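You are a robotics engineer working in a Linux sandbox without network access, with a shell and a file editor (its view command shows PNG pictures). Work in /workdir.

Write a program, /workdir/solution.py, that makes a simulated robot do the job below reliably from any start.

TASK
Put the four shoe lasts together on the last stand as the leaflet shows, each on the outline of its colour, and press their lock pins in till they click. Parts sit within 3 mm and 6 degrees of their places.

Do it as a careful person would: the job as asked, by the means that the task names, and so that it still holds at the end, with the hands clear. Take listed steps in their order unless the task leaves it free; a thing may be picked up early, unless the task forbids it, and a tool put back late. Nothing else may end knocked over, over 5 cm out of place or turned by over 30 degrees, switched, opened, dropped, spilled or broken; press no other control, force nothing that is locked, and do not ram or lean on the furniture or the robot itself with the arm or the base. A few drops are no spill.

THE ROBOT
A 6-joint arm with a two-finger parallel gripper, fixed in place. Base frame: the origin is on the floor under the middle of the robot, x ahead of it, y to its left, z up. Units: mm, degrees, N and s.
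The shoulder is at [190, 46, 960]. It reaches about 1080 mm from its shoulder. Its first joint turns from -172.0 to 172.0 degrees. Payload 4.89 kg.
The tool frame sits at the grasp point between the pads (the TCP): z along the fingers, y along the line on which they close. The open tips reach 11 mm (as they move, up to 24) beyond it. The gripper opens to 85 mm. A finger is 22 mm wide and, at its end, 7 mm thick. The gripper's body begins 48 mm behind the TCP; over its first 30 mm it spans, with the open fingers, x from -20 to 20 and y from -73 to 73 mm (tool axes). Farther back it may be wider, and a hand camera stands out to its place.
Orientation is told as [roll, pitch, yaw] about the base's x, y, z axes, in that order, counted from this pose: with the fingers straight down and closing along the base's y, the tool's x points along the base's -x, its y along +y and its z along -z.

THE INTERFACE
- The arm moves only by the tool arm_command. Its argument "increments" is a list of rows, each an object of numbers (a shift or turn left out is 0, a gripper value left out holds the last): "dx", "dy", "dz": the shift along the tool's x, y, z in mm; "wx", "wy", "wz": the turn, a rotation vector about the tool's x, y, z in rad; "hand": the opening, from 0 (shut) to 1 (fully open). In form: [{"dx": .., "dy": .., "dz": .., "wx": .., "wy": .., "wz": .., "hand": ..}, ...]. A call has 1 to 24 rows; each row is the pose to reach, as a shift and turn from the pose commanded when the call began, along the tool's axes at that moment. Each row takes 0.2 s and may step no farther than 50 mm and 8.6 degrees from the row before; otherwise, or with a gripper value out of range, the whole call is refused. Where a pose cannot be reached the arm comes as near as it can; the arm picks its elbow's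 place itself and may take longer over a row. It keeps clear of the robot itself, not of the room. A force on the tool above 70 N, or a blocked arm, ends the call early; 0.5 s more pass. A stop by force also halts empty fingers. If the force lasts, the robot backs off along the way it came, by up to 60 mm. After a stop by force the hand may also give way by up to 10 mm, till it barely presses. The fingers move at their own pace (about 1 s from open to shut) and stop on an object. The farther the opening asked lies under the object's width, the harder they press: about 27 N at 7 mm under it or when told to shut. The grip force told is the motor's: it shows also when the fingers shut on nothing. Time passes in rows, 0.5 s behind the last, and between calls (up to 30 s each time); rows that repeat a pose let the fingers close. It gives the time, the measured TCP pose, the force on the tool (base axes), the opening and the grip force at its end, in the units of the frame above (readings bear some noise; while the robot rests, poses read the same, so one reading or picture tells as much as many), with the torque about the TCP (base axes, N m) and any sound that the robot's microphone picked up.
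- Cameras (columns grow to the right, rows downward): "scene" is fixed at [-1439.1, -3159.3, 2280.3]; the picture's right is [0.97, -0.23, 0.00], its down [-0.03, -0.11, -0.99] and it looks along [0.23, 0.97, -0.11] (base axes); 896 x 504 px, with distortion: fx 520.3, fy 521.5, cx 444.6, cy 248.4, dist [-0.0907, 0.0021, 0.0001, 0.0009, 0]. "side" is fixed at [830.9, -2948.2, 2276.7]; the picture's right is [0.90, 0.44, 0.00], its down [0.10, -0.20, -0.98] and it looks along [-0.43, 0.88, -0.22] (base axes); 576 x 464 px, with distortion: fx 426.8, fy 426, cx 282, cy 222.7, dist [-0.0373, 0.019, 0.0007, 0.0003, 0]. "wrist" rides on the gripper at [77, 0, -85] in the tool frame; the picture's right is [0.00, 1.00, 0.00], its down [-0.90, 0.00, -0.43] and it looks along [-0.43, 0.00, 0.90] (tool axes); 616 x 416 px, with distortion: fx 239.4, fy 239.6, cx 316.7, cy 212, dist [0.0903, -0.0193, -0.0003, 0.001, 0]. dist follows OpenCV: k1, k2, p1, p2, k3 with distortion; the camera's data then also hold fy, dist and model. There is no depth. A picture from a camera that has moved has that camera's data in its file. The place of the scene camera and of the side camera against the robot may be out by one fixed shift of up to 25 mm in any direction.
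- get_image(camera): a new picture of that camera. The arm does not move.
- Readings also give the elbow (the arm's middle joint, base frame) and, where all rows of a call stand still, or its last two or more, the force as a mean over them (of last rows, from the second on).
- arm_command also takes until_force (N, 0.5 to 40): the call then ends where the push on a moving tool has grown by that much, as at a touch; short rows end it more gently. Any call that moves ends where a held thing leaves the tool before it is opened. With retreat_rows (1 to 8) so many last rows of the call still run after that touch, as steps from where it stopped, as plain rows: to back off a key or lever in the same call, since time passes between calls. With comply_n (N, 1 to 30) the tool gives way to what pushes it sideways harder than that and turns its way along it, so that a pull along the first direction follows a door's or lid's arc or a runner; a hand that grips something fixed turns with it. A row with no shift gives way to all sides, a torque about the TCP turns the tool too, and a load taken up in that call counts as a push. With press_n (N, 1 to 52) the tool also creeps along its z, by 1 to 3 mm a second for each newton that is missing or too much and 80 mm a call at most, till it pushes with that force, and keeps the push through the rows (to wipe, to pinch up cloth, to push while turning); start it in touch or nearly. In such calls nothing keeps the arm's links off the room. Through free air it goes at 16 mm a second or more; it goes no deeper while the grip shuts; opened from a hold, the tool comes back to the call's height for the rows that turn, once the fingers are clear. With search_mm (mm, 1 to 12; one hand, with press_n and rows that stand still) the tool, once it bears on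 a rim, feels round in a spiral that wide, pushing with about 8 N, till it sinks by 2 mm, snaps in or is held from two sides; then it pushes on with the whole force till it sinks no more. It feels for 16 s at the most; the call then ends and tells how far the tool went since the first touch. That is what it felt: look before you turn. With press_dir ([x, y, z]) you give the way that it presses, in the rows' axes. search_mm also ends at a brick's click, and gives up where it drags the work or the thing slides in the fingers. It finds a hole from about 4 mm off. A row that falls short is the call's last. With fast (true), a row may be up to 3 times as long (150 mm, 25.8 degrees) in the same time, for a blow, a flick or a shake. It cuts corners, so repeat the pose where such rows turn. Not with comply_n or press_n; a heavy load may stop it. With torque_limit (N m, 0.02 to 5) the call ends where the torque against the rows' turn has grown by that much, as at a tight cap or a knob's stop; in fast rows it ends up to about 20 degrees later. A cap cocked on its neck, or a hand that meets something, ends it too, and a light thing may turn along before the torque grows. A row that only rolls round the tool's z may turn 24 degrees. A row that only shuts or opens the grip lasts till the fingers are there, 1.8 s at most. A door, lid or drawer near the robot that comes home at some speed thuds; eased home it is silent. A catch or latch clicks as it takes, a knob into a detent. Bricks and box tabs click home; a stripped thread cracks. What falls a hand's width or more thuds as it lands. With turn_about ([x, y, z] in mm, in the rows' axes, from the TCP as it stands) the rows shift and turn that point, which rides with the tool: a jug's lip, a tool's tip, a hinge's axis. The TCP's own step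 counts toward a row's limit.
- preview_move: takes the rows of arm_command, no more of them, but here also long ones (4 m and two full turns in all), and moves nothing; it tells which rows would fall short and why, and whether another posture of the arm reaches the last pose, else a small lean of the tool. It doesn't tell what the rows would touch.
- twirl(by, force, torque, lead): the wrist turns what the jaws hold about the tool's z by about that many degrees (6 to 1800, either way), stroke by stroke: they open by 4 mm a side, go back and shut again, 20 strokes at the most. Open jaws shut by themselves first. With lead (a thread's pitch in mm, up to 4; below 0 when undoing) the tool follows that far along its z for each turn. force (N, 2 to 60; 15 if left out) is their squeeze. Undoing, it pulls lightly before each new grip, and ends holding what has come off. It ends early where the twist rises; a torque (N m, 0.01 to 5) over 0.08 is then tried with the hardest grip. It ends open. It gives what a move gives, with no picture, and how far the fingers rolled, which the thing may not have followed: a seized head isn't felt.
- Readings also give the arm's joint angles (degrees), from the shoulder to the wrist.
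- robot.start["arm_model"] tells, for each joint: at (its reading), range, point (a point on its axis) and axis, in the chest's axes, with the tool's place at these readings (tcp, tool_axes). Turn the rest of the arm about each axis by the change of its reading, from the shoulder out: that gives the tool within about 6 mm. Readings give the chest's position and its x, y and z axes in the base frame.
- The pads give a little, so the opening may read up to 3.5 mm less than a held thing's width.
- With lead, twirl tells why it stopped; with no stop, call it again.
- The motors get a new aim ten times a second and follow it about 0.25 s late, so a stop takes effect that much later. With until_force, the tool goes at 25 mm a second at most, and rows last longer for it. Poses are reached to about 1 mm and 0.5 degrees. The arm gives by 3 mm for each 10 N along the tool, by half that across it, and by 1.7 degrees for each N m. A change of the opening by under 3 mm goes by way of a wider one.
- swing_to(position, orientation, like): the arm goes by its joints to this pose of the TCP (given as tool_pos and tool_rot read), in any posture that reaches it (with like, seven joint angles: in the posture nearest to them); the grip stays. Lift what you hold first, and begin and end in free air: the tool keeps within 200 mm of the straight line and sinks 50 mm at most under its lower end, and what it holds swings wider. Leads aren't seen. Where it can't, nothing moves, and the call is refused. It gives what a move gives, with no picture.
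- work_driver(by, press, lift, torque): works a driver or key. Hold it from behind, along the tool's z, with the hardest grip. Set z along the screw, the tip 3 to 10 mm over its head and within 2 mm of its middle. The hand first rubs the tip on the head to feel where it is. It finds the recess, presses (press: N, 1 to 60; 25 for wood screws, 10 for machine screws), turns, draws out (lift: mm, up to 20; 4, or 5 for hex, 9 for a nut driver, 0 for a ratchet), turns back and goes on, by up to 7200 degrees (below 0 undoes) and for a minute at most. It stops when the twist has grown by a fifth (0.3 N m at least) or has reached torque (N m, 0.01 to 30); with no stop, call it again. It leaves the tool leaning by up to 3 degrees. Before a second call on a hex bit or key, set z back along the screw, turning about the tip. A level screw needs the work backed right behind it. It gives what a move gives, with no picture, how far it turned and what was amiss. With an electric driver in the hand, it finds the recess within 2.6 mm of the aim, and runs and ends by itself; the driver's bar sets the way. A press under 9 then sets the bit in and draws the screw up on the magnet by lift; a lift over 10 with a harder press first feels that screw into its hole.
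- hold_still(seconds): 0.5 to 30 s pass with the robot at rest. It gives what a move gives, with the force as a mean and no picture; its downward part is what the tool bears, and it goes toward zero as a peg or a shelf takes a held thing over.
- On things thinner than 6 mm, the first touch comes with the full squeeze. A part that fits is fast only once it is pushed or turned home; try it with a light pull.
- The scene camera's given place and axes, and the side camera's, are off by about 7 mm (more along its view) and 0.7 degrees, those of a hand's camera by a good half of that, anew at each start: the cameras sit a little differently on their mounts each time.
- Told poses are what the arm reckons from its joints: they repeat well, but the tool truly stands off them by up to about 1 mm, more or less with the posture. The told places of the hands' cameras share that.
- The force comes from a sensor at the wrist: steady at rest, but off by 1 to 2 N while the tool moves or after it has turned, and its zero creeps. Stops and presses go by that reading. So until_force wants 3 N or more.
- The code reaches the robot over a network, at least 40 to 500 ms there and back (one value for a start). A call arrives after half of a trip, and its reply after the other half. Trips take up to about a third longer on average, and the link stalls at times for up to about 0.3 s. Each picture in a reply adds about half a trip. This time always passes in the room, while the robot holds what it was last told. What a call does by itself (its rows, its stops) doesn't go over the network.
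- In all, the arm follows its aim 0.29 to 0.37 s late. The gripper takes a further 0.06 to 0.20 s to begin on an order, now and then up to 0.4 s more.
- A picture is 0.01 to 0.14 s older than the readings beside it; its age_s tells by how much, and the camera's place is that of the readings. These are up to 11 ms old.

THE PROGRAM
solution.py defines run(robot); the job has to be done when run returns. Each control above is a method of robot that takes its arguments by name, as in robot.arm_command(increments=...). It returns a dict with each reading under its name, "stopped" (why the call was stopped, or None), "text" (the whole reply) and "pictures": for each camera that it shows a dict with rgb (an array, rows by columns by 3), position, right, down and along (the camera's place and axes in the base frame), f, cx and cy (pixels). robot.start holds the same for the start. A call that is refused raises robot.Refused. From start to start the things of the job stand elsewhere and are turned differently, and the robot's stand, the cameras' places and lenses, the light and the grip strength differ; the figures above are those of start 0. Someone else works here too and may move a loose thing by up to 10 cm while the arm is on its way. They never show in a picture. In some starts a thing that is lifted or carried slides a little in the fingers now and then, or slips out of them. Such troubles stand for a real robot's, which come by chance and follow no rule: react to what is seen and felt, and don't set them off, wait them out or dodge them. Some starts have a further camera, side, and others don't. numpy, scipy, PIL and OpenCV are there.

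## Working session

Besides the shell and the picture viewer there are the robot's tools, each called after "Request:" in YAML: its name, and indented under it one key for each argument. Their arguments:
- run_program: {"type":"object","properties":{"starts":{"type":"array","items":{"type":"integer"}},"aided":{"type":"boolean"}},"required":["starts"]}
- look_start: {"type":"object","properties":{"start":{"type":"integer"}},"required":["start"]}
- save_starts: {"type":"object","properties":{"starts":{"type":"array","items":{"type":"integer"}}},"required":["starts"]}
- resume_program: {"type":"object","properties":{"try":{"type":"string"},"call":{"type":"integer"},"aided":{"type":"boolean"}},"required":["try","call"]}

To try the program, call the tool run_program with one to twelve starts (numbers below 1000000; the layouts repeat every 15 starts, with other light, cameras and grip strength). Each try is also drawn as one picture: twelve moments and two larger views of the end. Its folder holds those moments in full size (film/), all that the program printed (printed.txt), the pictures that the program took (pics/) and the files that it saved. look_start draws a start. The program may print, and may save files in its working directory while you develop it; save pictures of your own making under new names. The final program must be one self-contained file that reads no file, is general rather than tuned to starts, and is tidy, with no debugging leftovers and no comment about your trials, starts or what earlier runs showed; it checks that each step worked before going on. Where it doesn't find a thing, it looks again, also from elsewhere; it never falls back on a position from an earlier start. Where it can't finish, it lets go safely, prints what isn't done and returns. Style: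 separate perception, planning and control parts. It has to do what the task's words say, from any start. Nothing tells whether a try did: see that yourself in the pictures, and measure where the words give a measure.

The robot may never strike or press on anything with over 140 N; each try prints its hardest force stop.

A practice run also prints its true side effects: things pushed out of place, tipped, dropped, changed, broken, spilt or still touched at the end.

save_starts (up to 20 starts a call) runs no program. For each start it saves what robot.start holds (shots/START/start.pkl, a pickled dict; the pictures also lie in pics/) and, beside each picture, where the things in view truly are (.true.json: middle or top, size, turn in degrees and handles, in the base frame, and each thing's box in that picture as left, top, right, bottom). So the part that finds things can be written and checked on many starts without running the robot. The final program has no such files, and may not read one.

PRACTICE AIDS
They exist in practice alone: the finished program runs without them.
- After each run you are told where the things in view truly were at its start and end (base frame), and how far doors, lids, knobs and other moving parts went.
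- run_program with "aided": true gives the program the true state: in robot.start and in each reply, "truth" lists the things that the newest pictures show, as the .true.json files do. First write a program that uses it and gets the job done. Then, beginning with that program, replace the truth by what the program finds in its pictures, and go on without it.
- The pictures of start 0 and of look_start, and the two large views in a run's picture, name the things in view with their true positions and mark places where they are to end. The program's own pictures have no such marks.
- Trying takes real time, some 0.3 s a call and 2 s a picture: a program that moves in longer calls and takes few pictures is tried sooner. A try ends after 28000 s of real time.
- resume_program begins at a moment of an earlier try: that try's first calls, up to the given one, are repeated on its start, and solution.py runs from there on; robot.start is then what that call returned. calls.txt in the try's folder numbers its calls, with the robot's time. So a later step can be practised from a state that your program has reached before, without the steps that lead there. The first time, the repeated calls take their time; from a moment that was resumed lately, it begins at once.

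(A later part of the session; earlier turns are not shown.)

```bash
cd /workdir; cat src/10_head.py src/20_models.py src/30_view.py
```

```text
"""Assembles four shoe lasts on their stand: heels, foreparts, instep blocks, lock pins.

Lengths are in mm, angles in degrees and poses are 4 x 4 matrices in the base frame, unless
a name or a comment says otherwise. The file has five parts: geometry, models, perception,
planning and control.
"""
import itertools
from dataclasses import dataclass
from functools import cached_property, lru_cache

import cv2
import numpy as np
from scipy import ndimage
from scipy.interpolate import CubicSpline
from scipy.optimize import least_squares
from scipy.spatial import ConvexHull, cKDTree
from scipy.spatial.transform import Rotation
from scipy.special import comb

# ======================================================================================
# Geometry
# ======================================================================================

UP = np.array([0.0, 0.0, 1.0])
FINGERS_DOWN = np.diag([-1.0, 1.0, -1.0])


def rotation(x=0.0, y=0.0, z=0.0):
    """The matrix of a rotation vector."""
    return cv2.Rodrigues(np.radians([x, y, z]))[0]


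def rotation_vector(matrix):
    return Rotation.from_matrix(matrix).as_rotvec(degrees=True)


def frame(position=(0.0, 0.0, 0.0), axes=np.eye(3)):
    pose = np.eye(4)
    pose[:3, :3], pose[:3, 3] = axes, position
    return pose


def inverse(pose):
    return frame(-pose[:3, :3].T @ pose[:3, 3], pose[:3, :3].T)


def apply(pose, points):
    return np.asarray(points) @ pose[:3, :3].T + pose[:3, 3]


def shifted(pose, shift):
    return frame(shift) @ pose


def nudged(pose, step, pivot):
    """The pose turned about the pivot by step[3:] and shifted by step[:3]."""
    turn = rotation(*step[3:])
    return frame(pivot + step[:3] - turn @ pivot, turn) @ pose


def step_between(old, new, pivot):
    """The step for which nudged(old, step, pivot) is new."""
    change = new @ inverse(old)
    return np.r_[apply(change, pivot) - pivot, rotation_vector(change[:3, :3])]


def length(vector):
    return np.linalg.norm(vector, axis=-1)


def unit(vector):
    return np.asarray(vector) / np.maximum(length(vector), 1e-9)[..., None]


def angle_between(a, b):
    return np.degrees(np.arccos(np.clip(unit(a) @ unit(b), -1, 1)))


def heading(vector):
    return np.degrees(np.arctan2(vector[1], vector[0]))


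def wrapped(angle):
    return (angle + 180) % 360 - 180


def least_turn(a, b):
    """The rotation vector that takes direction a to direction b by the shortest way."""
    axis = np.cross(a, b)
    if length(axis) < 1e-9:
        axis = np.cross(a, [1.0, 0.3, 0.1])
    return unit(axis) * angle_between(a, b)


def tilt_of(pose):
    return angle_between(pose[:3, 2], UP)


def levelled(pose):
    return frame(pose[:3, 3], rotation(z=heading(pose[:3, 0])))


def tool_axes(yaw, lean=0.0, towards=0.0):
    """Fingers down and turned by yaw, then with their tips leant towards a heading."""
    return rotation(*(rotation(z=towards) @ [0, -lean, 0])) @ rotation(z=yaw) @ FINGERS_DOWN


def box_corners(low, high):
    return np.array(list(itertools.product(*zip(low, high))), float)


def box_points(low, high, spacing):
    """A lattice that fills a box, its faces included."""
    ticks = [np.linspace(a, b, int(np.ceil((b - a) / spacing)) + 1) for a, b in zip(low, high)]
    return np.stack(np.meshgrid(*ticks, indexing="ij"), -1).reshape(-1, len(ticks))


def filled(corners, spacing):
    """The corners of a convex solid and points on the lines between them, about so far apart."""
    steps = int(length(np.ptp(corners, axis=0)) / spacing) + 2
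    points = np.linspace(corners[:, None], corners[None], steps).reshape(-1, 3)
    return np.vstack([corners, points[np.unique(np.round(points / spacing), axis=0, return_index=True)[1]]])


def centroid(corners):
    """The centre of a convex solid's volume."""
    apex = corners.mean(0)
    faces = corners[ConvexHull(corners, qhull_options="QJ").simplices] - apex
    return apex + np.average(faces.sum(1) / 4, axis=0, weights=np.abs(np.linalg.det(faces)))


def circle(radius, z, count=32):
    angle = np.linspace(0, 2 * np.pi, count, endpoint=False)
    return np.c_[radius * np.cos(angle), radius * np.sin(angle), np.full(count, float(z))]


def sphere_directions(count):
    """Unit vectors spread evenly over all directions."""
    z = np.linspace(1 - 1 / count, 1 / count - 1, count)
    angle = np.pi * (3 - np.sqrt(5)) * np.arange(count)
    return np.c_[np.sqrt(1 - z * z) * np.cos(angle), np.sqrt(1 - z * z) * np.sin(angle), z]


def within(points, box, margin=0.0):
    """Which points lie over a box's ground plan."""
    flat = np.asarray(points)[..., :2]
    return ((flat >= np.array(box[0][:2]) - margin) & (flat <= np.array(box[1][:2]) + margin)).all(-1)


# ======================================================================================
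# Models
# ======================================================================================
# A last part's frame lies under the middle of its joint face: x to the toe, z up. A pin's
# frame lies at its tip. The stand's frame lies on its top, amid the four joint faces.

COLOURS = ("green", "yellow", "blue", "orange")
KINDS = ("heel", "forepart", "instep")
HUE = {"green": 165, "yellow": 53, "blue": 216, "orange": 25, "wood": 33}
HUE_SPREAD = {"green": 20, "yellow": 15, "blue": 16, "orange": 13, "wood": 12}
SCALE = {"green": 134 / 150, "yellow": 142 / 150, "blue": 1.0, "orange": 158 / 150}
PLACE_Y = {"green": -132.0, "yellow": -44.0, "blue": 44.0, "orange": 132.0}

STAND_BOX = ((-55, -184, -12), (124, 184, 0))
# The stand is bolted to the bench. Walls run behind the bench and along its green end;
# beyond the orange end of this stretch lies other work.
BENCH_BOX = ((-432, -622, -60), (270, 600, -12))
BLOCK_BOX = ((-20, -110, 0), (20, 110, 18))
LEAFLET = np.array([(x, y, z) for x, z in ((98, 0), (-44, 266), (-98, 0)) for y in (-211, 211)], float)
LEAFLET_PAGE = frame((96.5, 0, 2), rotation(y=62) @ rotation(z=90))
LEAFLET_PICTURES = [[(58, 101), (195, 101), (195, 34), (58, 34)],
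                    [(-92, 66), (-59, 102), (44, 65), (15, 33)],
                    [(-192, 204), (-172, 227), (-102, 202), (-120, 181)]]
OUTLINE = [
    (104.3, 1.7), (103.8, 8.5), (100.1, 15.7), (89.3, 22.2), (70.6, 25.9), (49.4, 26.5),
    (30.3, 24.9), (14.2, 22.5), (-0.8, 20.4), (-16.9, 18.0), (-31.7, 14.1), (-41.1, 8.3),
    (-44.3, 1.7), (-43.2, -5.1), (-36.8, -11.7), (-22.9, -16.7), (-5.5, -19.8), (11.9, -22.1),
    (30.3, -24.9), (51.8, -26.1), (71.3, -22.9), (85.9, -17.6), (96.6, -11.6), (102.2, -5.0)]

# Level sections of the 150 mm last: height, length, Bezier weights of the half width.
SECTIONS = {
    "heel": [
        (0, 38.56, 15.34, 14.43, 13.70, 16.28), (3, 41.72, 18.39, 17.28, 16.81, 20.00),
        (9, 44.22, 20.36, 19.07, 18.36, 22.70), (18, 44.97, 20.98, 19.73, 19.19, 23.68),
        (30, 42.59, 19.25, 18.98, 18.82, 23.62), (43, 40.59, 16.49, 17.46, 17.30, 22.95),
        (56, 38.50, 13.31, 14.89, 14.44, 20.42), (68, 37.42, 11.84, 14.10, 13.67, 19.39)],
    "forepart": [
        (0, 103.23, 14.78, 15.76, 24.57, 33.50, 25.04, 39.29),
        (2, 105.35, 17.59, 18.92, 27.50, 35.81, 27.12, 42.91),
        (6, 105.55, 19.82, 21.09, 29.02, 36.71, 28.30, 44.53),
        (11, 103.60, 20.64, 22.25, 29.01, 35.98, 28.35, 44.14),
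        (16, 93.97, 20.92, 22.46, 27.33, 33.71, 26.90, 41.52),
        (19.5, 84.39, 21.02, 23.03, 24.81, 31.38, 25.52, 38.20),
        (22, 76.05, 20.63, 22.46, 23.44, 29.55, 23.77, 35.73)],
    "instep": [
        (0, 74.68, 20.30, 24.41, 25.21, 32.42), (4, 63.72, 19.94, 22.16, 23.01, 28.68),
        (10, 49.44, 18.72, 19.76, 20.18, 24.67), (18, 34.91, 17.06, 17.31, 17.18, 20.73),
        (27, 24.30, 14.89, 14.63, 14.17, 17.26), (37, 17.54, 12.74, 12.28, 11.40, 14.28),
        (46, 15.21, 11.71, 11.89, 10.54, 13.23)]}
LEVELS = {"heel": (0, 1, 3, 6, 10, 15, 22, 30, 38, 46, 54, 61, 68),
          "forepart": (0, 1, 2.5, 5, 8, 11, 14, 16, 18, 20, 21, 22),
          "instep": (0, 2, 5, 9, 13, 18, 23, 28, 33, 38, 42, 46)}
TOE_SWING = CubicSpline([0, 45, 62, 80, 106], [0, 0.04, 0.6, 2.2, 4.05], bc_type="natural")
TONGUE_DEPTH, TONGUE_ROOT, TONGUE_TIP = 8.07, 4.06, 6.82
PIN_HOLE = np.array([-16.7, 0.0, 68.0])
PIN_SHANK, PIN_LENGTH, PIN_RADIUS, SHANK_RADIUS = 21.0, 31.0, 12.5, 4.6

FULL_GAP = 85.0
CAMERA_ON_TOOL = frame((76.8, 0.0, -84.6), rotation(z=90) @ rotation(x=-25.5))


def lofted(lower, upper):
    """Close points on the wall between two rings."""
    rings = np.stack([lower, upper])
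    rings = np.concatenate([np.linspace(a, b, int(length(b - a).max() / 1.5) + 1, endpoint=False, axis=1)
                            for a, b in zip(rings.swapaxes(0, 1), np.roll(rings, -1, 1).swapaxes(0, 1))], 1)
    return np.linspace(*rings, int(length(upper - lower).max() / 1.2) + 2).reshape(-1, 3)


class Shape:
    """A solid made of convex pieces, each a set of indices into the points."""

    def __init__(self, rings, extra=None):
        ends = np.cumsum([0] + [len(ring) for ring in rings])
        self.pieces = [np.arange(a, b) for a, b in zip(ends, ends[2:])]
        self.points = np.vstack(rings)
        if extra is not None:
            self.pieces.append(len(self.points) + np.arange(len(extra)))
            self.points = np.vstack([self.points, extra])
        volumes = [ConvexHull(self.points[piece], qhull_options="QJ").volume for piece in self.pieces]
        middles = [centroid(self.points[piece]) for piece in self.pieces]
        self.centre = np.average(middles, axis=0, weights=volumes)
        self.hull = self.points[ConvexHull(self.points).vertices]
        self.skin = np.vstack([lofted(*pair) for pair in zip(rings, rings[1:])])
        if extra is not None:
            self.skin = np.vstack([self.skin, filled(extra, 2.0)])

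    def settled(self, up):
        """The direction in the shape that points up once it has toppled to rest from this one."""
        for stride in (0.12, 0.03, 0.008):
            while True:
                options = np.vstack([up, unit(circle(stride, 1.0, 72)) @ rotation(*least_turn(UP, up)).T])
                heights = ((self.centre - self.hull) @ options.T).max(0)
                if heights.min() > heights[0] - 1e-3:
                    break
                up = options[heights.argmin()]
        return up

    @cached_property
    def fallen_ways(self):
        """The upward directions in which it can rest, other than standing."""
        ways = [UP]
        for start in sphere_directions(60):
            up = self.settled(start)
            if min(angle_between(up, way) for way in ways) > 15:
                ways.append(up)
        return ways[1:]


def last_part_shape(kind, scale):
    table = np.array(SECTIONS[kind], float)
    angle = np.linspace(-np.pi / 2, np.pi / 2, 41)
    along, degree = np.cos(angle), table.shape[1] - 3
    bezier = np.array([comb(degree, k) * along ** k * (1 - along) ** (degree - k)
                       for k in range(degree + 1)])
    section_at = CubicSpline(table[:, 0], table[:, 1:], bc_type="natural")
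    rings = []
    for z in LEVELS[kind]:
        section = section_at(z)
        x, y = section[0] * along, section[1:] @ bezier * np.sin(angle)
        x, y = (-x, y) if kind == "heel" else (x, y + TOE_SWING(x))
        rings.append(np.c_[scale * x, scale * y, np.full(len(x), float(z))])
    if kind == "heel":
        return Shape(rings)
    tongue = [(x, side * y, z) for z, bevel in ((0, 1), (1, 0), (LEVELS[kind][-1], 0))
              for x, y in ((0, TONGUE_ROOT - bevel), (bevel - TONGUE_DEPTH, TONGUE_TIP - 1.4 * bevel))
              for side in (-1, 1)]
    return Shape(rings, np.array(tongue, float))


def pin_shape():
    profile = [(SHANK_RADIUS - 1, 0), (SHANK_RADIUS, 1), (SHANK_RADIUS, PIN_SHANK - 0.1),
               (PIN_RADIUS, PIN_SHANK), (PIN_RADIUS, PIN_LENGTH - 1.2), (PIN_RADIUS - 1.2, PIN_LENGTH)]
    return Shape([circle(radius, z) for radius, z in profile])


SHAPES = {(kind, colour): last_part_shape(kind, SCALE[colour])
          for kind in KINDS for colour in COLOURS}
SHAPES["pin", None] = pin_shape()


def outline_points(colour, count):
    """Evenly spread points of a painted outline, in the stand's frame."""
    curve = CubicSpline(np.linspace(0, 1, len(OUTLINE) + 1), OUTLINE + OUTLINE[:1], bc_type="periodic")
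    fine = np.linspace(0, 1, 400)
    way = np.r_[0, np.cumsum(length(np.diff(curve(fine), axis=0)))]
    flat = curve(np.interp(np.linspace(0, way[-1], count, endpoint=False), way, fine))
    return np.c_[flat * SCALE[colour] + [0, PLACE_Y[colour]], np.zeros(count)]


OUTLINES = {colour: outline_points(colour, 120) for colour in COLOURS}


@dataclass(eq=False)
class Part:
    kind: str
    colour: object
    pose: np.ndarray
    placed: bool = False

    @property
    def shape(self):
        return SHAPES[self.kind, self.colour]

    @property
    def centre(self):
        return apply(self.pose, self.shape.centre)

    @property
    def points(self):
        return apply(self.pose, self.shape.points)

    def at(self, pose):
        return Part(self.kind, self.colour, pose, self.placed)

    def offset(self, pose):
        """How far, at most, any point of the part is from where this pose would have it."""
        points = UP * [[0], [PIN_LENGTH]] if self.kind == "pin" else self.shape.hull
        return length(apply(pose, points) - apply(self.pose, points)).max()


def finger_reach(gap):
    """How far the finger tips stand beyond the TCP at this opening."""
    return np.sqrt(57.5 ** 2 - (gap / 2 - 5.7) ** 2) - 33.1


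def finger_solids(gap):
    """Corner points, in the tool frame, of the convex pads and links of both fingers."""
    tip, inner = finger_reach(gap), gap / 2
    driver = (rotation(z=46 * (1 - gap / FULL_GAP)) @ [31.5, -4.1, 0])[:2] + [30.6, -83.5]
    knuckle, outer, root, crank = (circle(6.5, 0, 8)[:, :2] + joint for joint in (
        (inner + 7.5, tip - 44.5), (inner + 25.5, tip - 51), (13.2, -77.5), driver))
    pad = np.array([(0, 0), (7, 0), (13, -20), (14, -38), (0, -38)]) + [inner, tip]
    plates = [(pad, 11), (np.vstack([knuckle, outer, [(inner + 13, tip - 27)]]), 9),
              (np.vstack([knuckle, root]), 19.5), (np.vstack([outer, crank]), 13.5)]
    return [np.array([(x, side * y, z) for y, z in plate for x in (-half, half)])
            for plate, half in plates for side in (-1, 1)]


PALM = box_corners((-31, -22, -80), (31, 22, -61))
BODY_BOXES = [((-20, -40, -78), (20, 40, -48)), ((-40, -48, -190), (40, 48, -72)),
              ((-66, -26, -150), (-38, 26, -88)), ((38, -20, -135), (100, 20, -76))]


class Scene:
    """What is known of the bench: the stand, the leaflet, the pin block and the parts."""

    def __init__(self, stand):
        self.stand, self.leaflet, self.block, self.parts = stand, None, None, []

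    def local(self, points):
        return apply(inverse(self.stand), points)

    def ground(self, point):
        """The height of the bench, the stand or the pin block under a point."""
        local = self.local(point)
        height = STAND_BOX[1][2] if within(local, STAND_BOX) else BENCH_BOX[1][2]
        if self.block is not None and within(apply(inverse(self.block), point), BLOCK_BOX):
            height += BLOCK_BOX[1][2]
        return apply(self.stand, (*local[:2], height))[2]

    def place(self, kind, colour):
        """The pose in which a part of this colour's last belongs."""
        offset = {"instep": UP * LEVELS["forepart"][-1], "pin": PIN_HOLE - UP * PIN_SHANK}
        return self.stand @ frame(offset.get(kind, 0) + np.array([0, PLACE_Y[colour], 0]))

    def part(self, kind, colour):
        return next((part for part in self.parts if (part.kind, part.colour) == (kind, colour)), None)

    def occupant(self, kind, colour):
        """The part that has been fitted in this place, or None."""
        place = self.place(kind, colour)[:3, 3]
        return next((part for part in self.parts
                     if part.placed and part.kind == kind and length(part.pose[:3, 3] - place) < 20), None)

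    @property
    def pins(self):
        return [part for part in self.parts if part.kind == "pin"]

    def others(self, *parts):
        return [part for part in self.parts if part not in parts]


# ======================================================================================
# Perception: pictures
# ======================================================================================

def sample(image, pixels):
    """Interpolated values of an image at an array of rows of pixels."""
    pixels = pixels.astype(np.float32)
    return cv2.remap(image, pixels[..., 0], pixels[..., 1], cv2.INTER_LINEAR,
                     borderMode=cv2.BORDER_REPLICATE)


def fill_hull(mask, pixels, value=1):
    hull = cv2.convexHull(np.round(np.clip(pixels, -1e4, 1e4) * 16).astype(np.int32))
    cv2.fillConvexPoly(mask, hull, value, shift=4)


def grown(mask, pixels):
    disc = cv2.getStructuringElement(cv2.MORPH_ELLIPSE, (2 * pixels + 1, 2 * pixels + 1))
    return cv2.dilate(mask.astype(np.uint8), disc) > 0


class View:
    """A picture of the wrist camera, with its lens, its true pose and its colours."""

    def __init__(self, picture, tool, gap, mount_error):
        left, _, right = np.linalg.svd(np.c_[picture["right"], picture["down"], picture["along"]])
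        self.told_pose = frame(picture["position"], left @ right)
        self.focus = np.array([picture["f"], picture.get("fy", picture["f"])])
        self.middle = np.array([picture["cx"], picture["cy"]])
        self.distortion = np.array(picture.get("dist", np.zeros(5)), float)
        self.tool, self.gap, self.rgb = tool, gap, np.asarray(picture["rgb"])
        self.size = np.array(self.rgb.shape[1::-1])
        self._evidence = {}
        self._split_colours()
        self.set_mount_error(mount_error)

    def _split_colours(self):
        """Brightness and a two-channel chroma, with the camera's colour cast taken out."""
        rgb = self.rgb.astype(np.float32)
        some = rgb[::4, ::4].reshape(-1, 3)
        greys = some[(some.max(1) > 70) & (some.max(1) < 248) & (np.ptp(some, axis=1) < 0.4 * some.max(1))]
        if len(greys) > 200:
            rgb /= np.median(greys / greys.mean(1, keepdims=True), axis=0)
        self.grey = rgb.mean(2)
        self.chroma = rgb @ np.array([[1, 0], [-0.5, 0.866], [-0.5, -0.866]], np.float32)

    def set_mount_error(self, mount_error):
        self.pose = self.told_pose @ mount_error
        self.eye = self.pose[:3, 3]
        solids = finger_solids(self.gap) + [PALM]
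        self.hand = np.any([self.cover(apply(self.tool, solid)) for solid in solids], axis=0)

    def depth(self, points):
        return (points - self.eye) @ self.pose[:3, 2]

    def project(self, points):
        local = (points - self.eye) @ self.pose[:3, :3]
        depth = np.maximum(local[..., 2], 1.0)
        x, y = local[..., 0] / depth, local[..., 1] / depth
        k1, k2, p1, p2, k3 = self.distortion
        r2 = np.minimum(x * x + y * y, 3.0)
        gain = 1 + r2 * (k1 + r2 * (k2 + r2 * k3)) + 2 * np.clip(p1 * y + p2 * x, -0.1, 0.1)
        return np.stack([x * gain + p2 * r2, y * gain + p1 * r2], -1) * self.focus + self.middle

    def rays(self, pixels):
        bent = (np.reshape(pixels, (-1, 1, 2)) - self.middle) / self.focus
        flat = cv2.undistortPoints(bent, np.eye(3), self.distortion)[:, 0]
        return np.c_[flat, np.ones(len(flat))] @ self.pose[:3, :3].T

    def on_level(self, pixels, z):
        """Where the pixels' rays meet a level plane; rays that miss it end far away."""
        rays = self.rays(pixels)
        return self.eye + rays * ((z - self.eye[2]) / np.minimum(rays[:, 2:], -1e-3))

    def shows(self, pixels, hidden=None, border=2):
        """Which pixels lie in the picture, and neither behind the hand nor in a mask."""
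        inside = ((pixels >= border) & (pixels <= self.size - 1 - border)).all(-1)
        at = np.round(np.clip(pixels, 0, self.size - 1)).astype(int)
        blocked = self.hand if hidden is None else self.hand | hidden
        return inside & ~blocked[at[..., 1], at[..., 0]]

    def sees(self, points, hidden=None, border=2):
        return self.shows(self.project(points), hidden, border) & (self.depth(points) > 30)

    def tint(self, colour, pixels=None):
        """The chroma along a colour's hue and across it, everywhere or at some pixels."""
        chroma = self.chroma if pixels is None else sample(self.chroma, pixels)
        turned = chroma @ rotation(z=HUE[colour])[:2, :2].astype(np.float32)
        return turned[..., 0], turned[..., 1]

    def colour_mask(self, colour):
        along, across = (cv2.blur(channel, (3, 3)) for channel in self.tint(colour))
        strong = (0.13 * self.grey < along) & (along < 0.68 * self.grey) if colour == "wood" \
            else along > 10 + 0.22 * self.grey
        return strong & (np.abs(across) < np.tan(np.radians(HUE_SPREAD[colour])) * along)

    def evidence(self, colour):
        """The pixels that plainly have a colour, and those that plainly lack it."""
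        if colour not in self._evidence:
            along, across = (cv2.blur(channel, (3, 3)) for channel in self.tint(colour))
            unlike = (along < 0.1 * self.grey) | (np.abs(across) > 0.7 * along + 4)
            self._evidence[colour] = self.colour_mask(colour), unlike & (self.grey > 45)
        return self._evidence[colour]

    @cached_property
    def edge_field(self):
        """Each pixel's edge as a vector of at most 1 that points along twice its normal's angle."""
        shade = np.log(cv2.GaussianBlur(self.grey, (0, 0), 0.7) + 25)
        dx, dy = (cv2.Scharr(shade, cv2.CV_32F, *order) / 32 for order in ((1, 0), (0, 1)))
        power = dx * dx + dy * dy
        floor = 0.02 ** 2 + 0.5 * cv2.GaussianBlur(power, (0, 0), 2.0)
        return np.dstack([dx * dx - dy * dy, 2 * dx * dy]) / (power + floor)[..., None]

    def cover(self, corners):
        """The pixels that the convex hull of some points covers."""
        mask = np.zeros(self.grey.shape, np.uint8)
        points = np.linspace(corners[:, None], corners[None], 2 + 100 // len(corners)).reshape(-1, 3)
        points = points[self.depth(points) > 15]
        if len(points) > 2:
            fill_hull(mask, self.project(points))
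        return mask > 0

    def silhouette(self, *parts):
        mask = np.zeros(self.grey.shape, np.uint8)
        for part in parts:
            points = part.points
            if self.depth(points).min() > 10:
                pixels = self.project(points)
                for piece in part.shape.pieces:
                    fill_hull(mask, pixels[piece])
        return mask > 0

    def edge_rows(self, points, normals, pivot):
        """How far edge points move along their normals, in pixels, for each unit of a step."""
        moved = self.project(points + 0.01 * np.eye(3)[:, None]) - self.project(points)
        by_shift = (moved * normals).sum(-1).T / 0.01
        return np.c_[by_shift, np.radians(np.cross(points - pivot, by_shift))]


def profile_pixels(pixels, normals, offsets):
    return pixels[:, None] + normals[:, None] * offsets[:, None]


def peak_offsets(values, offsets, margin, half_width, floor, allowed=True):
    """Index and refined offset of each row's highest value, away from the row's ends."""
    index = (values * allowed)[:, margin:-margin].argmax(1) + margin
    around = index[:, None] + np.arange(-half_width, half_width + 1)
    near = np.take_along_axis(values, around, 1)
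    weight = np.maximum(near - floor * near[:, half_width, None], 0) + 1e-9
    return index, (weight * offsets[around]).sum(1) / weight.sum(1)


def stiffness_of(freedom, axes):
    """The weight matrix of a pose that may shift and turn by so much along and about these axes."""
    both = np.kron(np.eye(2), axes)
    return both @ np.diag(0.3 / np.asarray(freedom, float) ** 2) @ both.T


def normal_equations(rows, misses, tolerance):
    """Least-squares terms in which misses far beyond the tolerance count little."""
    weighted = rows / (1 + (misses / tolerance) ** 2)[:, None]
    return weighted.T @ rows, weighted.T @ misses
```

```bash
cd /workdir; cat src/40_parts.py src/45_pins.py src/48_track.py dev/log.py dev/rec.py
```

```text
# ======================================================================================
# Perception: coloured parts
# ======================================================================================

EDGE_INSET, SHADE_INSET = 0.3, 1.6  # pixels by which colour fades inside a lit or a shaded contour


def contour(view, part, spacing=2.0):
    """Points along a part's silhouette: in space, in the picture, and their outward normals."""
    points = part.points
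    pixels = view.project(points)
    if view.depth(points).min() < 20 or (pixels.max(0) < 0).any() or (pixels.min(0) > view.size).any():
        return np.zeros((0, 3)), np.zeros((0, 2)), np.zeros((0, 2))
    corner, zoom = pixels.min(0) - 5, min(4.0, 1000 / np.ptp(pixels, axis=0).max())
    mask = np.zeros(((np.ptp(pixels, axis=0)[::-1] + 10) * zoom + 2).astype(int), np.uint8)
    hulls = [piece[cv2.convexHull(pixels[piece].astype(np.float32), returnPoints=False)[:, 0]]
             for piece in part.shape.pieces]
    for hull in hulls:
        cv2.fillConvexPoly(mask, np.round((pixels[hull] - corner) * zoom * 16).astype(np.int32), 1, shift=4)
    start, end = np.concatenate(hulls), np.concatenate([np.roll(hull, -1) for hull in hulls])
    sides = pixels[end] - pixels[start]
    way = np.r_[0, np.cumsum(length(sides))]
    stations = np.arange(1e-3, way[-1], spacing)
    side = np.searchsorted(way, stations) - 1
    share = ((stations - way[side]) / np.diff(way)[side])[:, None]
    on_edge, along = pixels[start[side]] + share * sides[side], unit(sides[side])
    normals = along[:, ::-1] * [1, -1]

    def solid(offset):
        at = np.round((on_edge + offset - corner) * zoom).astype(int)
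        return mask[at[:, 1], at[:, 0]] > 0

    keep = (~solid(0.45 * normals) & ~solid(1.5 * normals) & ~solid(3 * normals)
            & solid(1.5 * along - normals) & solid(-1.5 * along - normals))
    local = part.shape.points[start[side]] * (1 - share) + part.shape.points[end[side]] * share
    if part.kind == "heel":
        keep &= (local[:, 0] < -0.5) | (np.abs(local[:, 1]) > 6.5)
    return apply(part.pose, local[keep]), on_edge[keep], normals[keep]


def colour_edges(view, colour, pixels, normals, reach):
    """How far along each normal the colour ends, and where such an edge was found at all."""
    offsets = np.arange(-reach - 3.5, reach + 3.6, 0.5)
    profile = profile_pixels(pixels, normals, offsets)
    (along, across), grey = view.tint(colour, profile), sample(view.grey, profile)
    purity = along / (grey + 15)
    coloured = (purity > 0.17) & (np.abs(across) < 0.4 * along + 2)
    ends = np.roll(coloured, 6, 1) & (np.roll(purity, -6, 1) < 0.5 * np.roll(purity, 6, 1))
    fall = -ndimage.gaussian_filter1d(along - 0.25 * grey, 1.0, order=1)
    index, miss = peak_offsets(fall, offsets, 7, 4, 0.25, ends)
    row = np.arange(len(pixels))
    return miss + EDGE_INSET, ends[row, index] & (fall[row, index] > 0.7)


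def part_misses(view, part, reach, hidden):
    """Edge rows and misses of a part's contour, and how many contour points are in view."""
    points, pixels, normals = contour(view, part)
    shown = view.shows(pixels + 3 * normals, hidden) & view.shows(pixels - 2 * normals, hidden)
    if shown.sum() < 4:
        return np.zeros((0, 6)), np.zeros(0), 0
    points, pixels, normals = points[shown], pixels[shown], normals[shown]
    misses, good = colour_edges(view, part.colour, pixels, normals, reach)
    return view.edge_rows(points[good], normals[good], part.centre), misses[good], len(points)


ON_ITS_BASE = np.array([50, 50, 0.02, 0.02, 0.02, 50])


def fit_part(views, hidden, part, freedom, reaches=(6, 4, 2.5, 1.5, 1.5), axes=np.eye(3)):
    """The part moved onto its edges in the views, and the share of its contour that fits.

    freedom tells how far it is expected to shift and turn along and about each axis.
    """
    first, stiffness = part, stiffness_of(freedom, axes)
    for reach in reaches:
        found = [part_misses(view, part, reach, mask) for view, mask in zip(views, hidden)]
        rows, misses = (np.concatenate([item[k] for item in found]) for k in (0, 1))
        weight, pull = normal_equations(rows, misses, reach / 3)
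        back = step_between(part.pose, first.pose, part.centre)
        step = np.linalg.solve(weight + stiffness + 0.05 * np.eye(6), pull + stiffness @ back)
        part = part.at(nudged(part.pose, step, part.centre))
    left = misses - rows @ step
    return part, ((-SHADE_INSET < left) & (left < 0.8)).sum() / max(sum(item[2] for item in found), 25)


# ======================================================================================
# Perception: lock pins
# ======================================================================================

PIN_HEAD = np.array([0.0, 0.0, (PIN_SHANK + PIN_LENGTH) / 2])


def pin_edges(pin, eye):
    """Points on the edges of a pin that can be seen from a place, and the edges' directions."""
    sight = apply(inverse(pin.pose), eye) - PIN_HEAD
    rise = sight[2] / max(length(sight[:2]), 1e-6)
    ring = circle(1.0, 0.0, 28)
    round_it, front = np.cross(UP, ring), ring[:, 0] > 0.1
    rims = [(PIN_RADIUS - 0.8, PIN_LENGTH - 0.1, front & (rise > -5) | (rise > 0.1)),
            (PIN_RADIUS, PIN_SHANK, front & (rise < 5) | (rise < -0.1))]
    points = [ring[shown] * radius + UP * z for radius, z, shown in rims]
    directions = [round_it[shown] for _, _, shown in rims]
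    if abs(rise) < 2:
        sides = [(0, side * PIN_RADIUS, z) for z in (24, 28) for side in (-1, 1)]
        sides += [(0, side * SHANK_RADIUS, z) for side in (-1, 1)
                  for z in np.arange(1.5, PIN_SHANK - 12 * max(rise, 0.1), 3.0)]
        points += [np.reshape(sides, (-1, 3)), ring[front][::3] * SHANK_RADIUS]
        directions += [np.tile(UP, (len(sides), 1)), round_it[front][::3]]
    facing = pin.pose @ frame(axes=rotation(z=heading(sight)))
    return apply(facing, np.vstack(points)), np.vstack(directions) @ facing[:3, :3].T


def pin_outline(view, pin):
    """A pin's edge points: in space, in the picture, and their normals there."""
    points, directions = pin_edges(pin, view.eye)
    pixels = view.project(points)
    return points, pixels, unit(view.project(points + 0.05 * directions) - pixels)[:, ::-1] * [1, -1]


def pin_scores(views, hidden, pin, shifts=np.zeros((1, 3))):
    """How much of a pin's edges the views show, 1 being about all, for each shift of it."""
    total = 0.0
    for view, mask in zip(views, hidden):
        _, pixels, normals = pin_outline(view, pin)
        pixels = pixels + (view.project(pin.centre + shifts) - view.project(pin.centre))[:, None]
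        doubled = np.c_[normals[:, 0] ** 2 - normals[:, 1] ** 2, 2 * normals.prod(1)]
        match = (sample(view.edge_field, pixels) * doubled).sum(-1)
        total = total + ((match - 0.08) * view.shows(pixels, mask)).sum(1)
    return total / (22 * len(views))


def fit_pin(views, hidden, pin, freedom, reaches=(2.0, 1.5, 1.0, 1.0), axes=np.eye(3)):
    """The pin moved onto the nearest sharp edges, and its score."""
    first, stiffness = pin, stiffness_of(freedom, axes)
    for reach in reaches:
        offsets = np.arange(-reach - 1.5, reach + 1.6, 0.5)
        rows, misses = [], []
        for view, mask in zip(views, hidden):
            points, pixels, normals = pin_outline(view, pin)
            profile = profile_pixels(pixels, normals, offsets)
            slopes = np.abs(ndimage.gaussian_filter1d(sample(view.grey, profile), 1.0, order=1, mode="nearest"))
            index, miss = peak_offsets(slopes, offsets, 3, 3, 0.5)
            sharpness = np.minimum(slopes[np.arange(len(points)), index] / 6, 1) * view.shows(profile, mask).all(1)
            rows.append(view.edge_rows(points, normals, pin.centre) * sharpness[:, None])
            misses.append(miss * sharpness)
        weight, pull = normal_equations(np.vstack(rows), np.concatenate(misses), reach / 2)
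        back = step_between(pin.pose, first.pose, pin.centre)
        step = np.linalg.solve(weight + stiffness + 0.01 * np.eye(6), pull + stiffness @ back)
        pin = pin.at(nudged(pin.pose, step, pin.centre))
    return pin, pin_scores(views, hidden, pin)[0]


def pin_screening(view, scene, others):
    """Pixels whose edges are not those of a loose pin."""
    keys = [apply(scene.stand, box_corners((-35, y - 4, 0), (-15, y + 4, 8))) for y in PLACE_Y.values()]
    return grown(np.any([view.silhouette(*others), view.hand] + [view.cover(key) for key in keys], axis=0), 2)


def ring_spots(views, hidden, scene, height, count):
    """The places at a height over the bench round which the views show most of a head's rim."""
    spacing = 2.0
    lattice = bench_lattice(scene, height, spacing)
    dx, dy = np.meshgrid(*[np.arange(-8, 9) * spacing] * 2, indexing="ij")
    band = np.exp(-0.5 * ((np.hypot(dx, dy) - PIN_RADIUS) / 1.3) ** 2)
    kernels = [band / band.sum() * wave(2 * np.arctan2(dy, dx)) for wave in (np.cos, np.sin)]
    total, weights = 0.0, 0.15
    for view, mask in zip(views, hidden):
        pixels = view.project(lattice)
        shown = view.shows(pixels, mask) & (view.depth(lattice) > 30)
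        gx, gy = np.gradient(np.log(sample(cv2.GaussianBlur(view.grey, (0, 0), 0.7), pixels) + 25))
        scale = shown / (gx * gx + gy * gy + 0.03 ** 2)
        response = sum(cv2.filter2D(field * scale, -1, kernel)
                       for field, kernel in zip((gx * gx - gy * gy, 2 * gx * gy), kernels))
        weight = shown * steepness(view, lattice) * (300 / length(lattice - view.eye)) ** 2
        total, weights = total + weight * response, weights + weight
    score = total / weights
    if scene.leaflet is not None:
        score[within(apply(inverse(scene.leaflet), lattice), ((-400, -211), (98, 211)))] = 0
    peaks = (score == ndimage.maximum_filter(score, 19)) & (score > 0.12)
    peaks &= within(scene.local(lattice), BENCH_BOX)
    return list(lattice[peaks][np.argsort(-score[peaks])[:count]])


def identify_pin(views, hidden, spot, scene, stance):
    """The pin in this stance, with its head near a spot, that fits best, and its score."""
    shape, ground = SHAPES["pin", None], scene.ground(spot)
    shifts = np.c_[box_points((-9, -9), (9, 9), 1.5), np.zeros(169)]
    if stance is STANDING:
        turns = [np.eye(3)]
    elif stance is FALLEN:
        tilts = {round(angle_between(up, UP) / 3) * 3 for up in shape.fallen_ways}
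        turns = [rotation(z=yaw) @ rotation(y=tilt) for tilt in tilts for yaw in range(0, 360 if tilt < 170 else 1, 12)]
    else:
        turns = [rotation(*least_turn(UP, axis)) for axis in sphere_directions(150)]
        shifts = box_points((-8, -8, 0), (8, 8, 8), 2.0)
    guesses = []
    for axes in turns:
        pin = resting("pin", None, axes, spot + axes @ (shape.centre - PIN_HEAD), ground)
        scores = pin_scores(views, hidden, pin, shifts)
        guesses.append((pin.at(shifted(pin.pose, shifts[scores.argmax()])), scores.max()))
    guesses.sort(key=lambda guess: -guess[1])
    pin, score = max((fit_pin(views, hidden, pin, stance.freedom) for pin, _ in guesses[:6]), key=lambda fit: fit[1])
    return pin, score - stance.doubt / 3


def find_pins(views, scene):
    """Adds to the scene the pins that it lacks and that the views show; returns doubtful spots."""
    hidden = [pin_screening(view, scene, scene.parts) for view in views]
    doubtful = []
    for spot in ring_spots(views, hidden, scene, PIN_LENGTH - 1, 8 - len(scene.pins)):
        chosen = best_views(views, spot, 5)
        if chosen and len(scene.pins) < len(COLOURS):
            masks = [hidden[views.index(view)] for view in chosen]
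            pin, score = identify_pin(chosen, masks, spot, scene, STANDING)
            if score > 0.36:
                scene.parts.append(pin)
            else:
                doubtful.append(spot)
    return doubtful


# ======================================================================================
# Perception: keeping track of known parts
# ======================================================================================

SQUEEZED = np.array([4, 4, 0.3, 0.5, 0.5, 6])
HELD_FAST = np.array([0.4, 0.4, 0.03, 0.05, 0.05, 0.2])
SLIDING = np.array([6, 0.5, 6, 0.5, 8, 1.0])  # in the tool's axes


def out_of_sight(view, part, scene, others):
    """Pixels that say nothing of a part: other parts, the leaflet beside it, its painted outline."""
    hidden = screening(view, part, others) | view.hand
    if within(apply(inverse(scene.leaflet), part.centre), ((-200, -330), (130, 330))):
        hidden |= view.cover(apply(scene.leaflet, LEAFLET))
    if part.colour is not None:
        hidden |= paint(view, scene, part.colour) & grown(~view.silhouette(part), 2)
    return hidden


def paint(view, scene, colour):
    """The pixels of a painted outline."""
    mask = np.zeros(view.grey.shape, np.uint8)
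    points = apply(scene.stand, OUTLINES[colour])
    if view.depth(points).min() > 30:
        width = int(2.5 * view.focus[0] / view.depth(points).mean() + 2.5)
        cv2.polylines(mask, [np.round(view.project(points) * 16).astype(np.int32)], True, 1, width, shift=4)
    return mask > 0


def refit(views, part, scene, others, freedom, axes=np.eye(3)):
    """Any part moved onto its edges in the views, and a score near 1 where it fits them well."""
    hidden = [out_of_sight(view, part, scene, others) for view in views]
    if part.kind != "pin":
        return fit_part(views, hidden, part, freedom, axes=axes)
    span = np.minimum(2 * np.asarray(freedom[:3]), 5)
    shifts = box_points(-span, span, 0.7) @ axes.T
    nearer = part.at(shifted(part.pose, shifts[pin_scores(views, hidden, part, shifts).argmax()]))
    return fit_pin(views, hidden, nearer, freedom, axes=axes)


def misfit(view, part, hidden):
    """The pixels inside a part that lack its colour, and those outside that have it."""
    has, lacks = view.evidence(part.colour)
    shape = view.silhouette(part)
    return lacks & ~grown(~shape | hidden, 2), has & ~grown(shape | hidden, 2)


def in_hand(view, part, scene, others):
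    """A held part as it is, if the view agrees; else as it has slid, or None if it isn't seen."""
    axes, hidden = view.tool[:3, :3], out_of_sight(view, part, scene, others)
    steady = refit([view], part, scene, others, HELD_FAST, axes)
    if steady[1] > 0.85 and part.offset(steady[0].pose) < 1.3:
        return part

    def flaws(fit):
        seen, score = fit
        wrong = -20 * score if part.kind == "pin" else np.count_nonzero(misfit(view, seen, hidden)) / 25
        return wrong + part.offset(seen.pose) / 6

    pads = apply(view.tool, (0, 0, finger_reach(view.gap) - 5))
    guesses = [part.at(nudged(part.pose, np.r_[-sunk * UP, turn * axes[:, 1]], pads))
               for sunk in (0, 6) for turn in (0, -8, 8, -18, 18, -30, 30, -45, 45)]
    slid = min((refit([view], guess, scene, others, SLIDING, axes) for guess in guesses), key=flaws)
    seen, score = slid if flaws(slid) < flaws(steady) - 2 else steady
    if score < 0.3:
        return None
    return seen if part.offset(seen.pose) > 1.5 else part


def is_gone(views, part, scene):
    """Whether the views that should show a part plainly show that it isn't there."""
    votes, others = [], scene.others(part)
    for view in views:
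        if length(part.centre - view.eye) < (260 if part.kind == "pin" else 420) and view.sees(part.centre):
            hidden = out_of_sight(view, part, scene, [other for other in others if other.colour != part.colour])
            shown = view.sees(part.points, hidden).mean()
            if part.kind == "pin" and shown > 0.95 and steepness(view, part.centre) > 0.3:
                votes.append(refit([view], part, scene, others, ON_ITS_BASE)[1] < 0.25)
            elif part.kind != "pin" and shown > 0.5:
                lacking = misfit(view, part, hidden)[0].sum() / (view.silhouette(part) & ~hidden).sum()
                votes.append(lacking > (0.05 if part.placed else 0.2))
    return sum(votes) > len(votes) / 2




# ---------------- development harness ----------------
import pickle, time, traceback, sys, builtins
np.set_printoptions(precision=1, suppress=True, linewidth=200)
LOG = open('log.txt', 'w'); REC = []; JOB = []; EVENTS = []
def log(*a): builtins.print(*a, file=LOG, flush=True)
def print(*a): EVENTS.append('%d:' % len(REC) + ' '.join(map(str, a))); log('!!', *a)
def pname(p): return (p.colour or '_')[0] + p.kind[0]
def _scene(): return JOB[0].lookout.scene if JOB else None
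def caller(k=2): return '<'.join(f.name for f in traceback.extract_stack()[-k - 1::-1][:5] if f.name not in ('w', 'follow', 'move', 'work', 'run', '_follow', '_look'))
def _wrap(owner, name, after):
    old = getattr(owner, name) if owner else globals()[name]
    def w(*a, **k):
        t = time.process_time(); r = old(*a, **k); after(r, time.process_time() - t, *a, **k); return r
    setattr(owner, name, w) if owner else globals().__setitem__(name, w)
_wrap(Job, '__init__', lambda r, t, self, robot: JOB.append(self))
_wrap(Arm, '_read', lambda r, t, self, reply: setattr(self, 'reply', reply))
def _f(r, t, self, poses, gap=None, **o):
    sc = _scene(); q = self.reply; self.ncall = getattr(self, 'ncall', 0) + 1
    log('   ', caller(), 't%.0f' % q['t'], sc.local(self.pose[:3, 3]) if sc else '', 'short', step_between(poses[-1], self.pose, self.pose[:3, 3]), 'F', np.array(q['contact_force']), 'gap', self.gap, q['grasp_force'], (q['stopped'] or '')[11:48], q.get('heard') or '', 'OUTOFREACH' * ('out of reach' in q['text']))
_wrap(Arm, 'follow', _f)
def _look(self):
    r = self.robot.get_image(camera="wrist"); pic = r["pictures"]["wrist"]; sc = _scene()
    REC.append(dict(pic={k: v for k, v in pic.items() if k != 'rgb'}, png=cv2.imencode('.png', np.asarray(pic['rgb']))[1], pose=self.pose, gap=self.gap, mount=self.mount_error, truth=r.get('truth', []), who=caller(1), t=self.reply['t'],
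                    scene=sc and dict(stand=sc.stand, leaflet=sc.leaflet, block=sc.block, parts=[(p.kind, p.colour, p.pose, p.placed) for p in sc.parts])))
    log('  LOOK', len(REC) - 1, caller(1))
    return View(pic, self.pose, self.gap, self.mount_error)
Arm.look = _look
def _truth(p):
    mid = apply(p.pose, (p.shape.points.min(0) + p.shape.points.max(0)) / 2)
    ts = [t for t in REC[-1]['truth'] if p.kind in t['name'] and (p.colour or 'lock') in t['name']]
    if not ts: return ''
    t = min(ts, key=lambda t: length(t['centre'] - mid))
    return 'TRUE-me %s yaw %.0f tilt %s/%.0f' % (t['centre'] - mid, wrapped(t['yaw'] - heading(p.pose[:3, 0])) * (p.kind != 'pin'), t['tilt'], tilt_of(p.pose))
def _r(r, t, views, part, *a, **k):
    c = caller()
    if not c.startswith(('is_gone', '<listcomp', '<genexpr')) and not (c.startswith('in_hand') and a[2] is SLIDING): log('  refit', c, pname(part), 'score %.2f' % r[1], step_between(part.pose, r[0].pose, part.centre), _truth(r[0]))
_wrap(None, 'refit', _r)
_wrap(None, 'in_hand', lambda r, t, view, part, *a, **k: (r is None or part.offset(r.pose) > 1.5) and print('slid', pname(part), r and step_between(part.pose, r.pose, part.centre), _truth(r or part)))
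_wrap(Handler, '__init__', lambda r, t, self, lo, m: log('MOVE', m.action, pname(m.part), _scene().local(m.part.centre), 'tilt %.0f cost %.1f lean %.0f width %.1f gap %.0f' % (tilt_of(m.part.pose), m.cost, m.grasp.lean, m.grasp.width, m.gap), 'axis', m.grasp.pose[:3, 1], 'tip', apply(m.grasp.pose, (0, 0, finger_reach(m.grasp.width)))))
_wrap(Lookout, 'update', lambda r, t, self, *a, **k: log('UPDATE %.1fs' % t, len(self.scene.parts), ' '.join('%s%s' % (pname(p), '*' if p.placed else '/%d' % tilt_of(p.pose) if tilt_of(p.pose) > 2 else '') for p in self.scene.parts), [self.scene.local(l) for l in self.leads]))
_wrap(Lookout, 'lose', lambda r, t, self, p: print('lose', pname(p), _truth(p)))
_run = run
def run(robot):
    try: _run(robot)
    except Exception: print('CRASH', traceback.format_exc()[-600:])
    pickle.dump(REC, open('rec.pk', 'wb'))
    sc = _scene()
    builtins.print('placed', sc and sum(p.placed for p in sc.parts), 'clicks', JOB[0].arm.clicks, 'looks', len(REC), 't', JOB[0].arm.reply['t'], 'cpu %.0f' % time.process_time(), '|', '|'.join(e[:18] for e in EVENTS)[-300:])
from core import *
import pickle,glob,time,sys
from vis import grid
np.set_printoptions(precision=1, suppress=True, linewidth=200)
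def pname(p): return (p.colour or '_')[0] + p.kind[0]
_C={}
def recs(run):
    if run not in _C: _C[run]=pickle.load(open(sorted(glob.glob(f'/workdir/runs/*{run}/rec.pk' if '_' in str(run) else f'/workdir/runs/*_start{run}/rec.pk'))[-1],'rb'))
    return _C[run]
def get(run,i):
    r=recs(run)[i]; v=View(dict(r['pic'],rgb=cv2.imdecode(r['png'],1)),r['pose'],r['gap'],recs(run)[-1]['mount']); v.truth=r['truth']; v.who=r['who']; v.i=i
    s=r['scene'] or recs(run)[-1]['scene']; sc=Scene(s['stand']); sc.leaflet,sc.block=s['leaflet'],s['block']; sc.parts=[Part(*p) for p in s['parts']]
    return v,sc
def true_part(v,p):
    ts=[t for t in v.truth if p.kind in t['name'] and (p.colour or 'lock') in t['name']]
    if not ts: return None
    t=min(ts,key=lambda t:length(t['centre']-p.centre)); pts=p.shape.points; R=rotation(z=t['yaw'])
    q=p.at(frame(np.array(t['centre'])-R@((pts.min(0)+pts.max(0))/2),R)); q.tilt=t['tilt']; return q
def draw(v,p,hid=None,size=300,R=70,text='',more=()):
    px=v.project(p.centre); r=R*240/v.depth(p.centre); g=np.linspace(-r,r,size); k=(size-1)/(2*r)
    im=cv2.remap(v.rgb,(px[0]+g[None]+0*g[:,None]).astype('f4'),(px[1]+g[:,None]+0*g[None]).astype('f4'),cv2.INTER_CUBIC)
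    for p in (p,*more):
        if p.kind=='pin': _,q,nn=pin_outline(v,p); m=np.zeros(len(q)); good=m<1; sh=v.shows(q,hid); white=(255,0,0)
        else:
            P,q,nn=contour(v,p); white=(255,255,255)
            if not len(q): continue
            m,good=colour_edges(v,p.colour,q,nn,2.5)[:2]; sh=v.shows(q+3*nn,hid)&v.shows(q-2*nn,hid)
        for a,mm,gg,s in zip(q,m,good,sh):
            cv2.circle(im,tuple(((a-px+r)*k).round().astype(int).tolist()),1 if p.kind!='pin' else 0,(0,0,0) if not s else (255,0,255) if not gg else white if abs(mm)<.8 else (255,0,0) if mm>0 else (0,0,255),-1)
    cv2.putText(im,'%d %s'%(v.i,text),(3,14),0,0.5,(255,0,0)); return im
def held(v,sc): return min(sc.parts,key=lambda p:length(p.centre-apply(v.tool,(0,0,12)))+30*p.placed)
if __name__=='__main__':
    mode,run=sys.argv[1:3]; ims=[]
    for i in map(int,sys.argv[3:]):
        v,sc=get(run,i)
        if mode=='held': p=held(v,sc); ims.append(draw(v,p,screening(v,p,sc.others(p)),R=70 if p.kind!='pin' else 35))
        else:
            im=cv2.resize(v.rgb,None,fx=.75,fy=.75,interpolation=cv2.INTER_AREA); cv2.putText(im,'%d %s'%(i,v.who[:22]),(3,14),0,0.5,(255,0,0)); ims.append(im)
    grid(ims,min(len(ims),6 if mode=='held' else 4))
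```

```bash
cd /workdir; for s in 12 64 67 70; do echo == $s; grep -n "slid _p" runs/012_start$s/log.txt | head -3; done; f=runs/012_start64/log.txt; n=$(grep -n "MOVE fit _p" $f | tail -1 | cut -d: -f1); sed -n "$n,+32p" $f | cut -c1-210
```

```text
== 12
418:!! slid _p [ 0.4 -0.3 -1.1 -3.  -5.  -0. ] TRUE-me [-0.7  1.5  1.1] yaw 0 tilt 1/6
458:!! slid _p [ 0.1 -0.8 -0.2  0.1 -8.2  0. ] TRUE-me [-1.9  0.6  0.7] yaw -0 tilt 1/8
== 64
395:!! slid _p [ 1.4 -0.4 -1.3 -0.  -6.8  0. ] TRUE-me [-1.6  1.   1. ] yaw 0 tilt 1/7
== 67
421:!! slid _p [ 1.1 -0.5 -1.8 -1.7 -6.7 -0. ] TRUE-me [-1.9  0.7  1.6] yaw -0 tilt 1/6
== 70
432:!! slid _p [ 0.7 -0.3 -1.1 -5.  -5.   0. ] TRUE-me [-1.5  1.2  0.4] yaw 0 tilt 1/7
MOVE fit _p [ 134.3 -177.9   10.5] tilt 0 cost 0.0 lean 0 width 25.0 gap 40 axis [0. 1. 0.] tip [ 0. -0. 22.]
    travel<approach t593 [ 134.2 -177.9  117.6] short [ 0.1 -0.1 -1.4 -0.1 -0.   0.1] F [ 0.3 -0.6  0.1] gap 85.2 0.0   
  LOOK 86 approach
  refit approach _p score 0.82 [-0.2  0.1  0.   0.   0.  -0. ] TRUE-me [ 0.2  0.6 -0.8] yaw 0 tilt 0/0
    grip<approach t594 [ 134.2 -177.9  117.6] short [ 0.1 -0.1 -1.4 -0.1 -0.   0.1] F [-0.2 -0.5 -0.1] gap 40.0 0.1   
    approach t598 [ 134.4 -178.2   38.7] short [ 0.2  0.1 -1.4 -0.1 -0.   0.1] F [-0.1  0.5  0.5] gap 40.0 0.0   
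    lower<approach t600 [ 134.3 -178.2   34.3] short [ 0.4  0.2 -1.2 -0.2 -0.   0.3] F [-0.4 -0.3 -0.3] gap 40.0 0.0   
    grip<grip<fit t601 [ 134.3 -178.3   34.4] short [ 0.4  0.2 -1.1 -0.2 -0.  -0.2] F [-0.5 -0.1  0.1] gap 24.5 40.3   
  LOOK 87 grip<fit
  refit grip<fit _p score 0.54 [ 0.2 -0.4  0.5  0.1  0.2  0.1] TRUE-me [ 0.   1.  -0.3] yaw 0 tilt 1/0
    carry_over<fit t605 [ -17.6 -132.5  132.9] short [ 0.6  0.4 -1.5 -0.1 -0.1  0.3] F [-0.3 -0.1 -0.9] gap 24.5 40.8   
  LOOK 88 check_hold<carry_over<fit
  refit in_hand<check_hold<carry_over _p score 0.59 [ 0.5 -0.5 -0.1  0.   0.   0. ] TRUE-me [-0.2  0.8 -0.2] yaw 0 tilt 1/0
    fit t607 [ -17.6 -132.6  128.5] short [ 0.6  0.5 -1.9 -0.1 -0.1  0.3] F [-0.4  0.1 -0.6] gap 24.5 40.6   
    lower<fit t609 [ -16.7 -131.5  119.2] short [ 0.3 -0.  -1.  -0.2 -0.2  0. ] F [1.1 0.6 0.1] gap 24.5 40.7   
    lower<fit t611 [ -17.1 -132.2  107.9] short [ 0.4  0.1 -0.5 -0.3 -0.4 -0.2] F [ 0.4 -1.   0.6] gap 24.5 40.7   
  LOOK 89 check_hold<fit
  refit in_hand<check_hold<fit _p score 0.62 [ 0.2 -0.5  0.1  0.  -0.  -0. ] TRUE-me [ 0.4  1.  -0.3] yaw 0 tilt 1/0
!! slid _p [ 1.4 -0.4 -1.3 -0.  -6.8  0. ] TRUE-me [-1.6  1.   1. ] yaw 0 tilt 1/7
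!! missed
    fit t613 [ -16.5 -132.7  131.5] short [-0.2  0.6 -0.9 -0.3 -0.3 -0.2] F [-0.4 -0.6 -1.8] gap 24.5 41.3   
    carry_over<fit t615 [ -18.4 -132.3  135. ] short [-0.2 -0.1 -0.7  0.   0.  -0.2] F [ 0.   0.  -0.8] gap 24.5 40.7   
  LOOK 90 check_hold<carry_over<fit
  refit in_hand<check_hold<carry_over _p score 0.54 [-0.4 -0.  -0.   0.   0.   0. ] TRUE-me [-1.5  0.8  0.9] yaw 0 tilt 7/0
    fit t616 [ -18.5 -132.6  130.4] short [-0.1  0.2 -1.3  0.   0.  -0.2] F [-0.8 -0.5 -0.8] gap 24.5 40.9   
    lower<fit t618 [ -19.3 -132.2  119.5] short [ 0.7 -0.1 -1.4  0.1  0.   0.1] F [ 0.2  0.7 -0.3] gap 24.5 40.0   
    lower<fit t620 [ -18.3 -132.4  113.8] short [ 0.4 -0.1  3.7  0.   0.1  0.3] F [ 0.3 -0.8  0. ] gap 24.5 40.5 row 7: the force on the tool changed   
!! missed
    fit t622 [ -17.9 -132.4  133.9] short [-0.4 -0.   0.2 -0.   0.   0. ] F [ 0.1  0.  -1. ] gap 24.5 40.4   
    carry_over<fit t623 [ -17.9 -132.4  135.8] short [-0.7 -0.   0.1 -0.1  0.   0.2] F [-0.5 -0.5 -1.1] gap 24.5 40.8   
  LOOK 91 check_hold<carry_over<fit
  refit in_hand<check_hold<carry_over _p score 0.56 [ 0.2 -0.   0.   0.   0.   0. ] TRUE-me [-1.6  0.8  1.1] yaw 0 tilt 7/0
    fit t624 [ -20.3 -132.1  131.7] short [ 0.2 -0.3  0.  -0.1  0.   0.2] F [-0.1 -0.8 -0.3] gap 24.5 40.5   
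```

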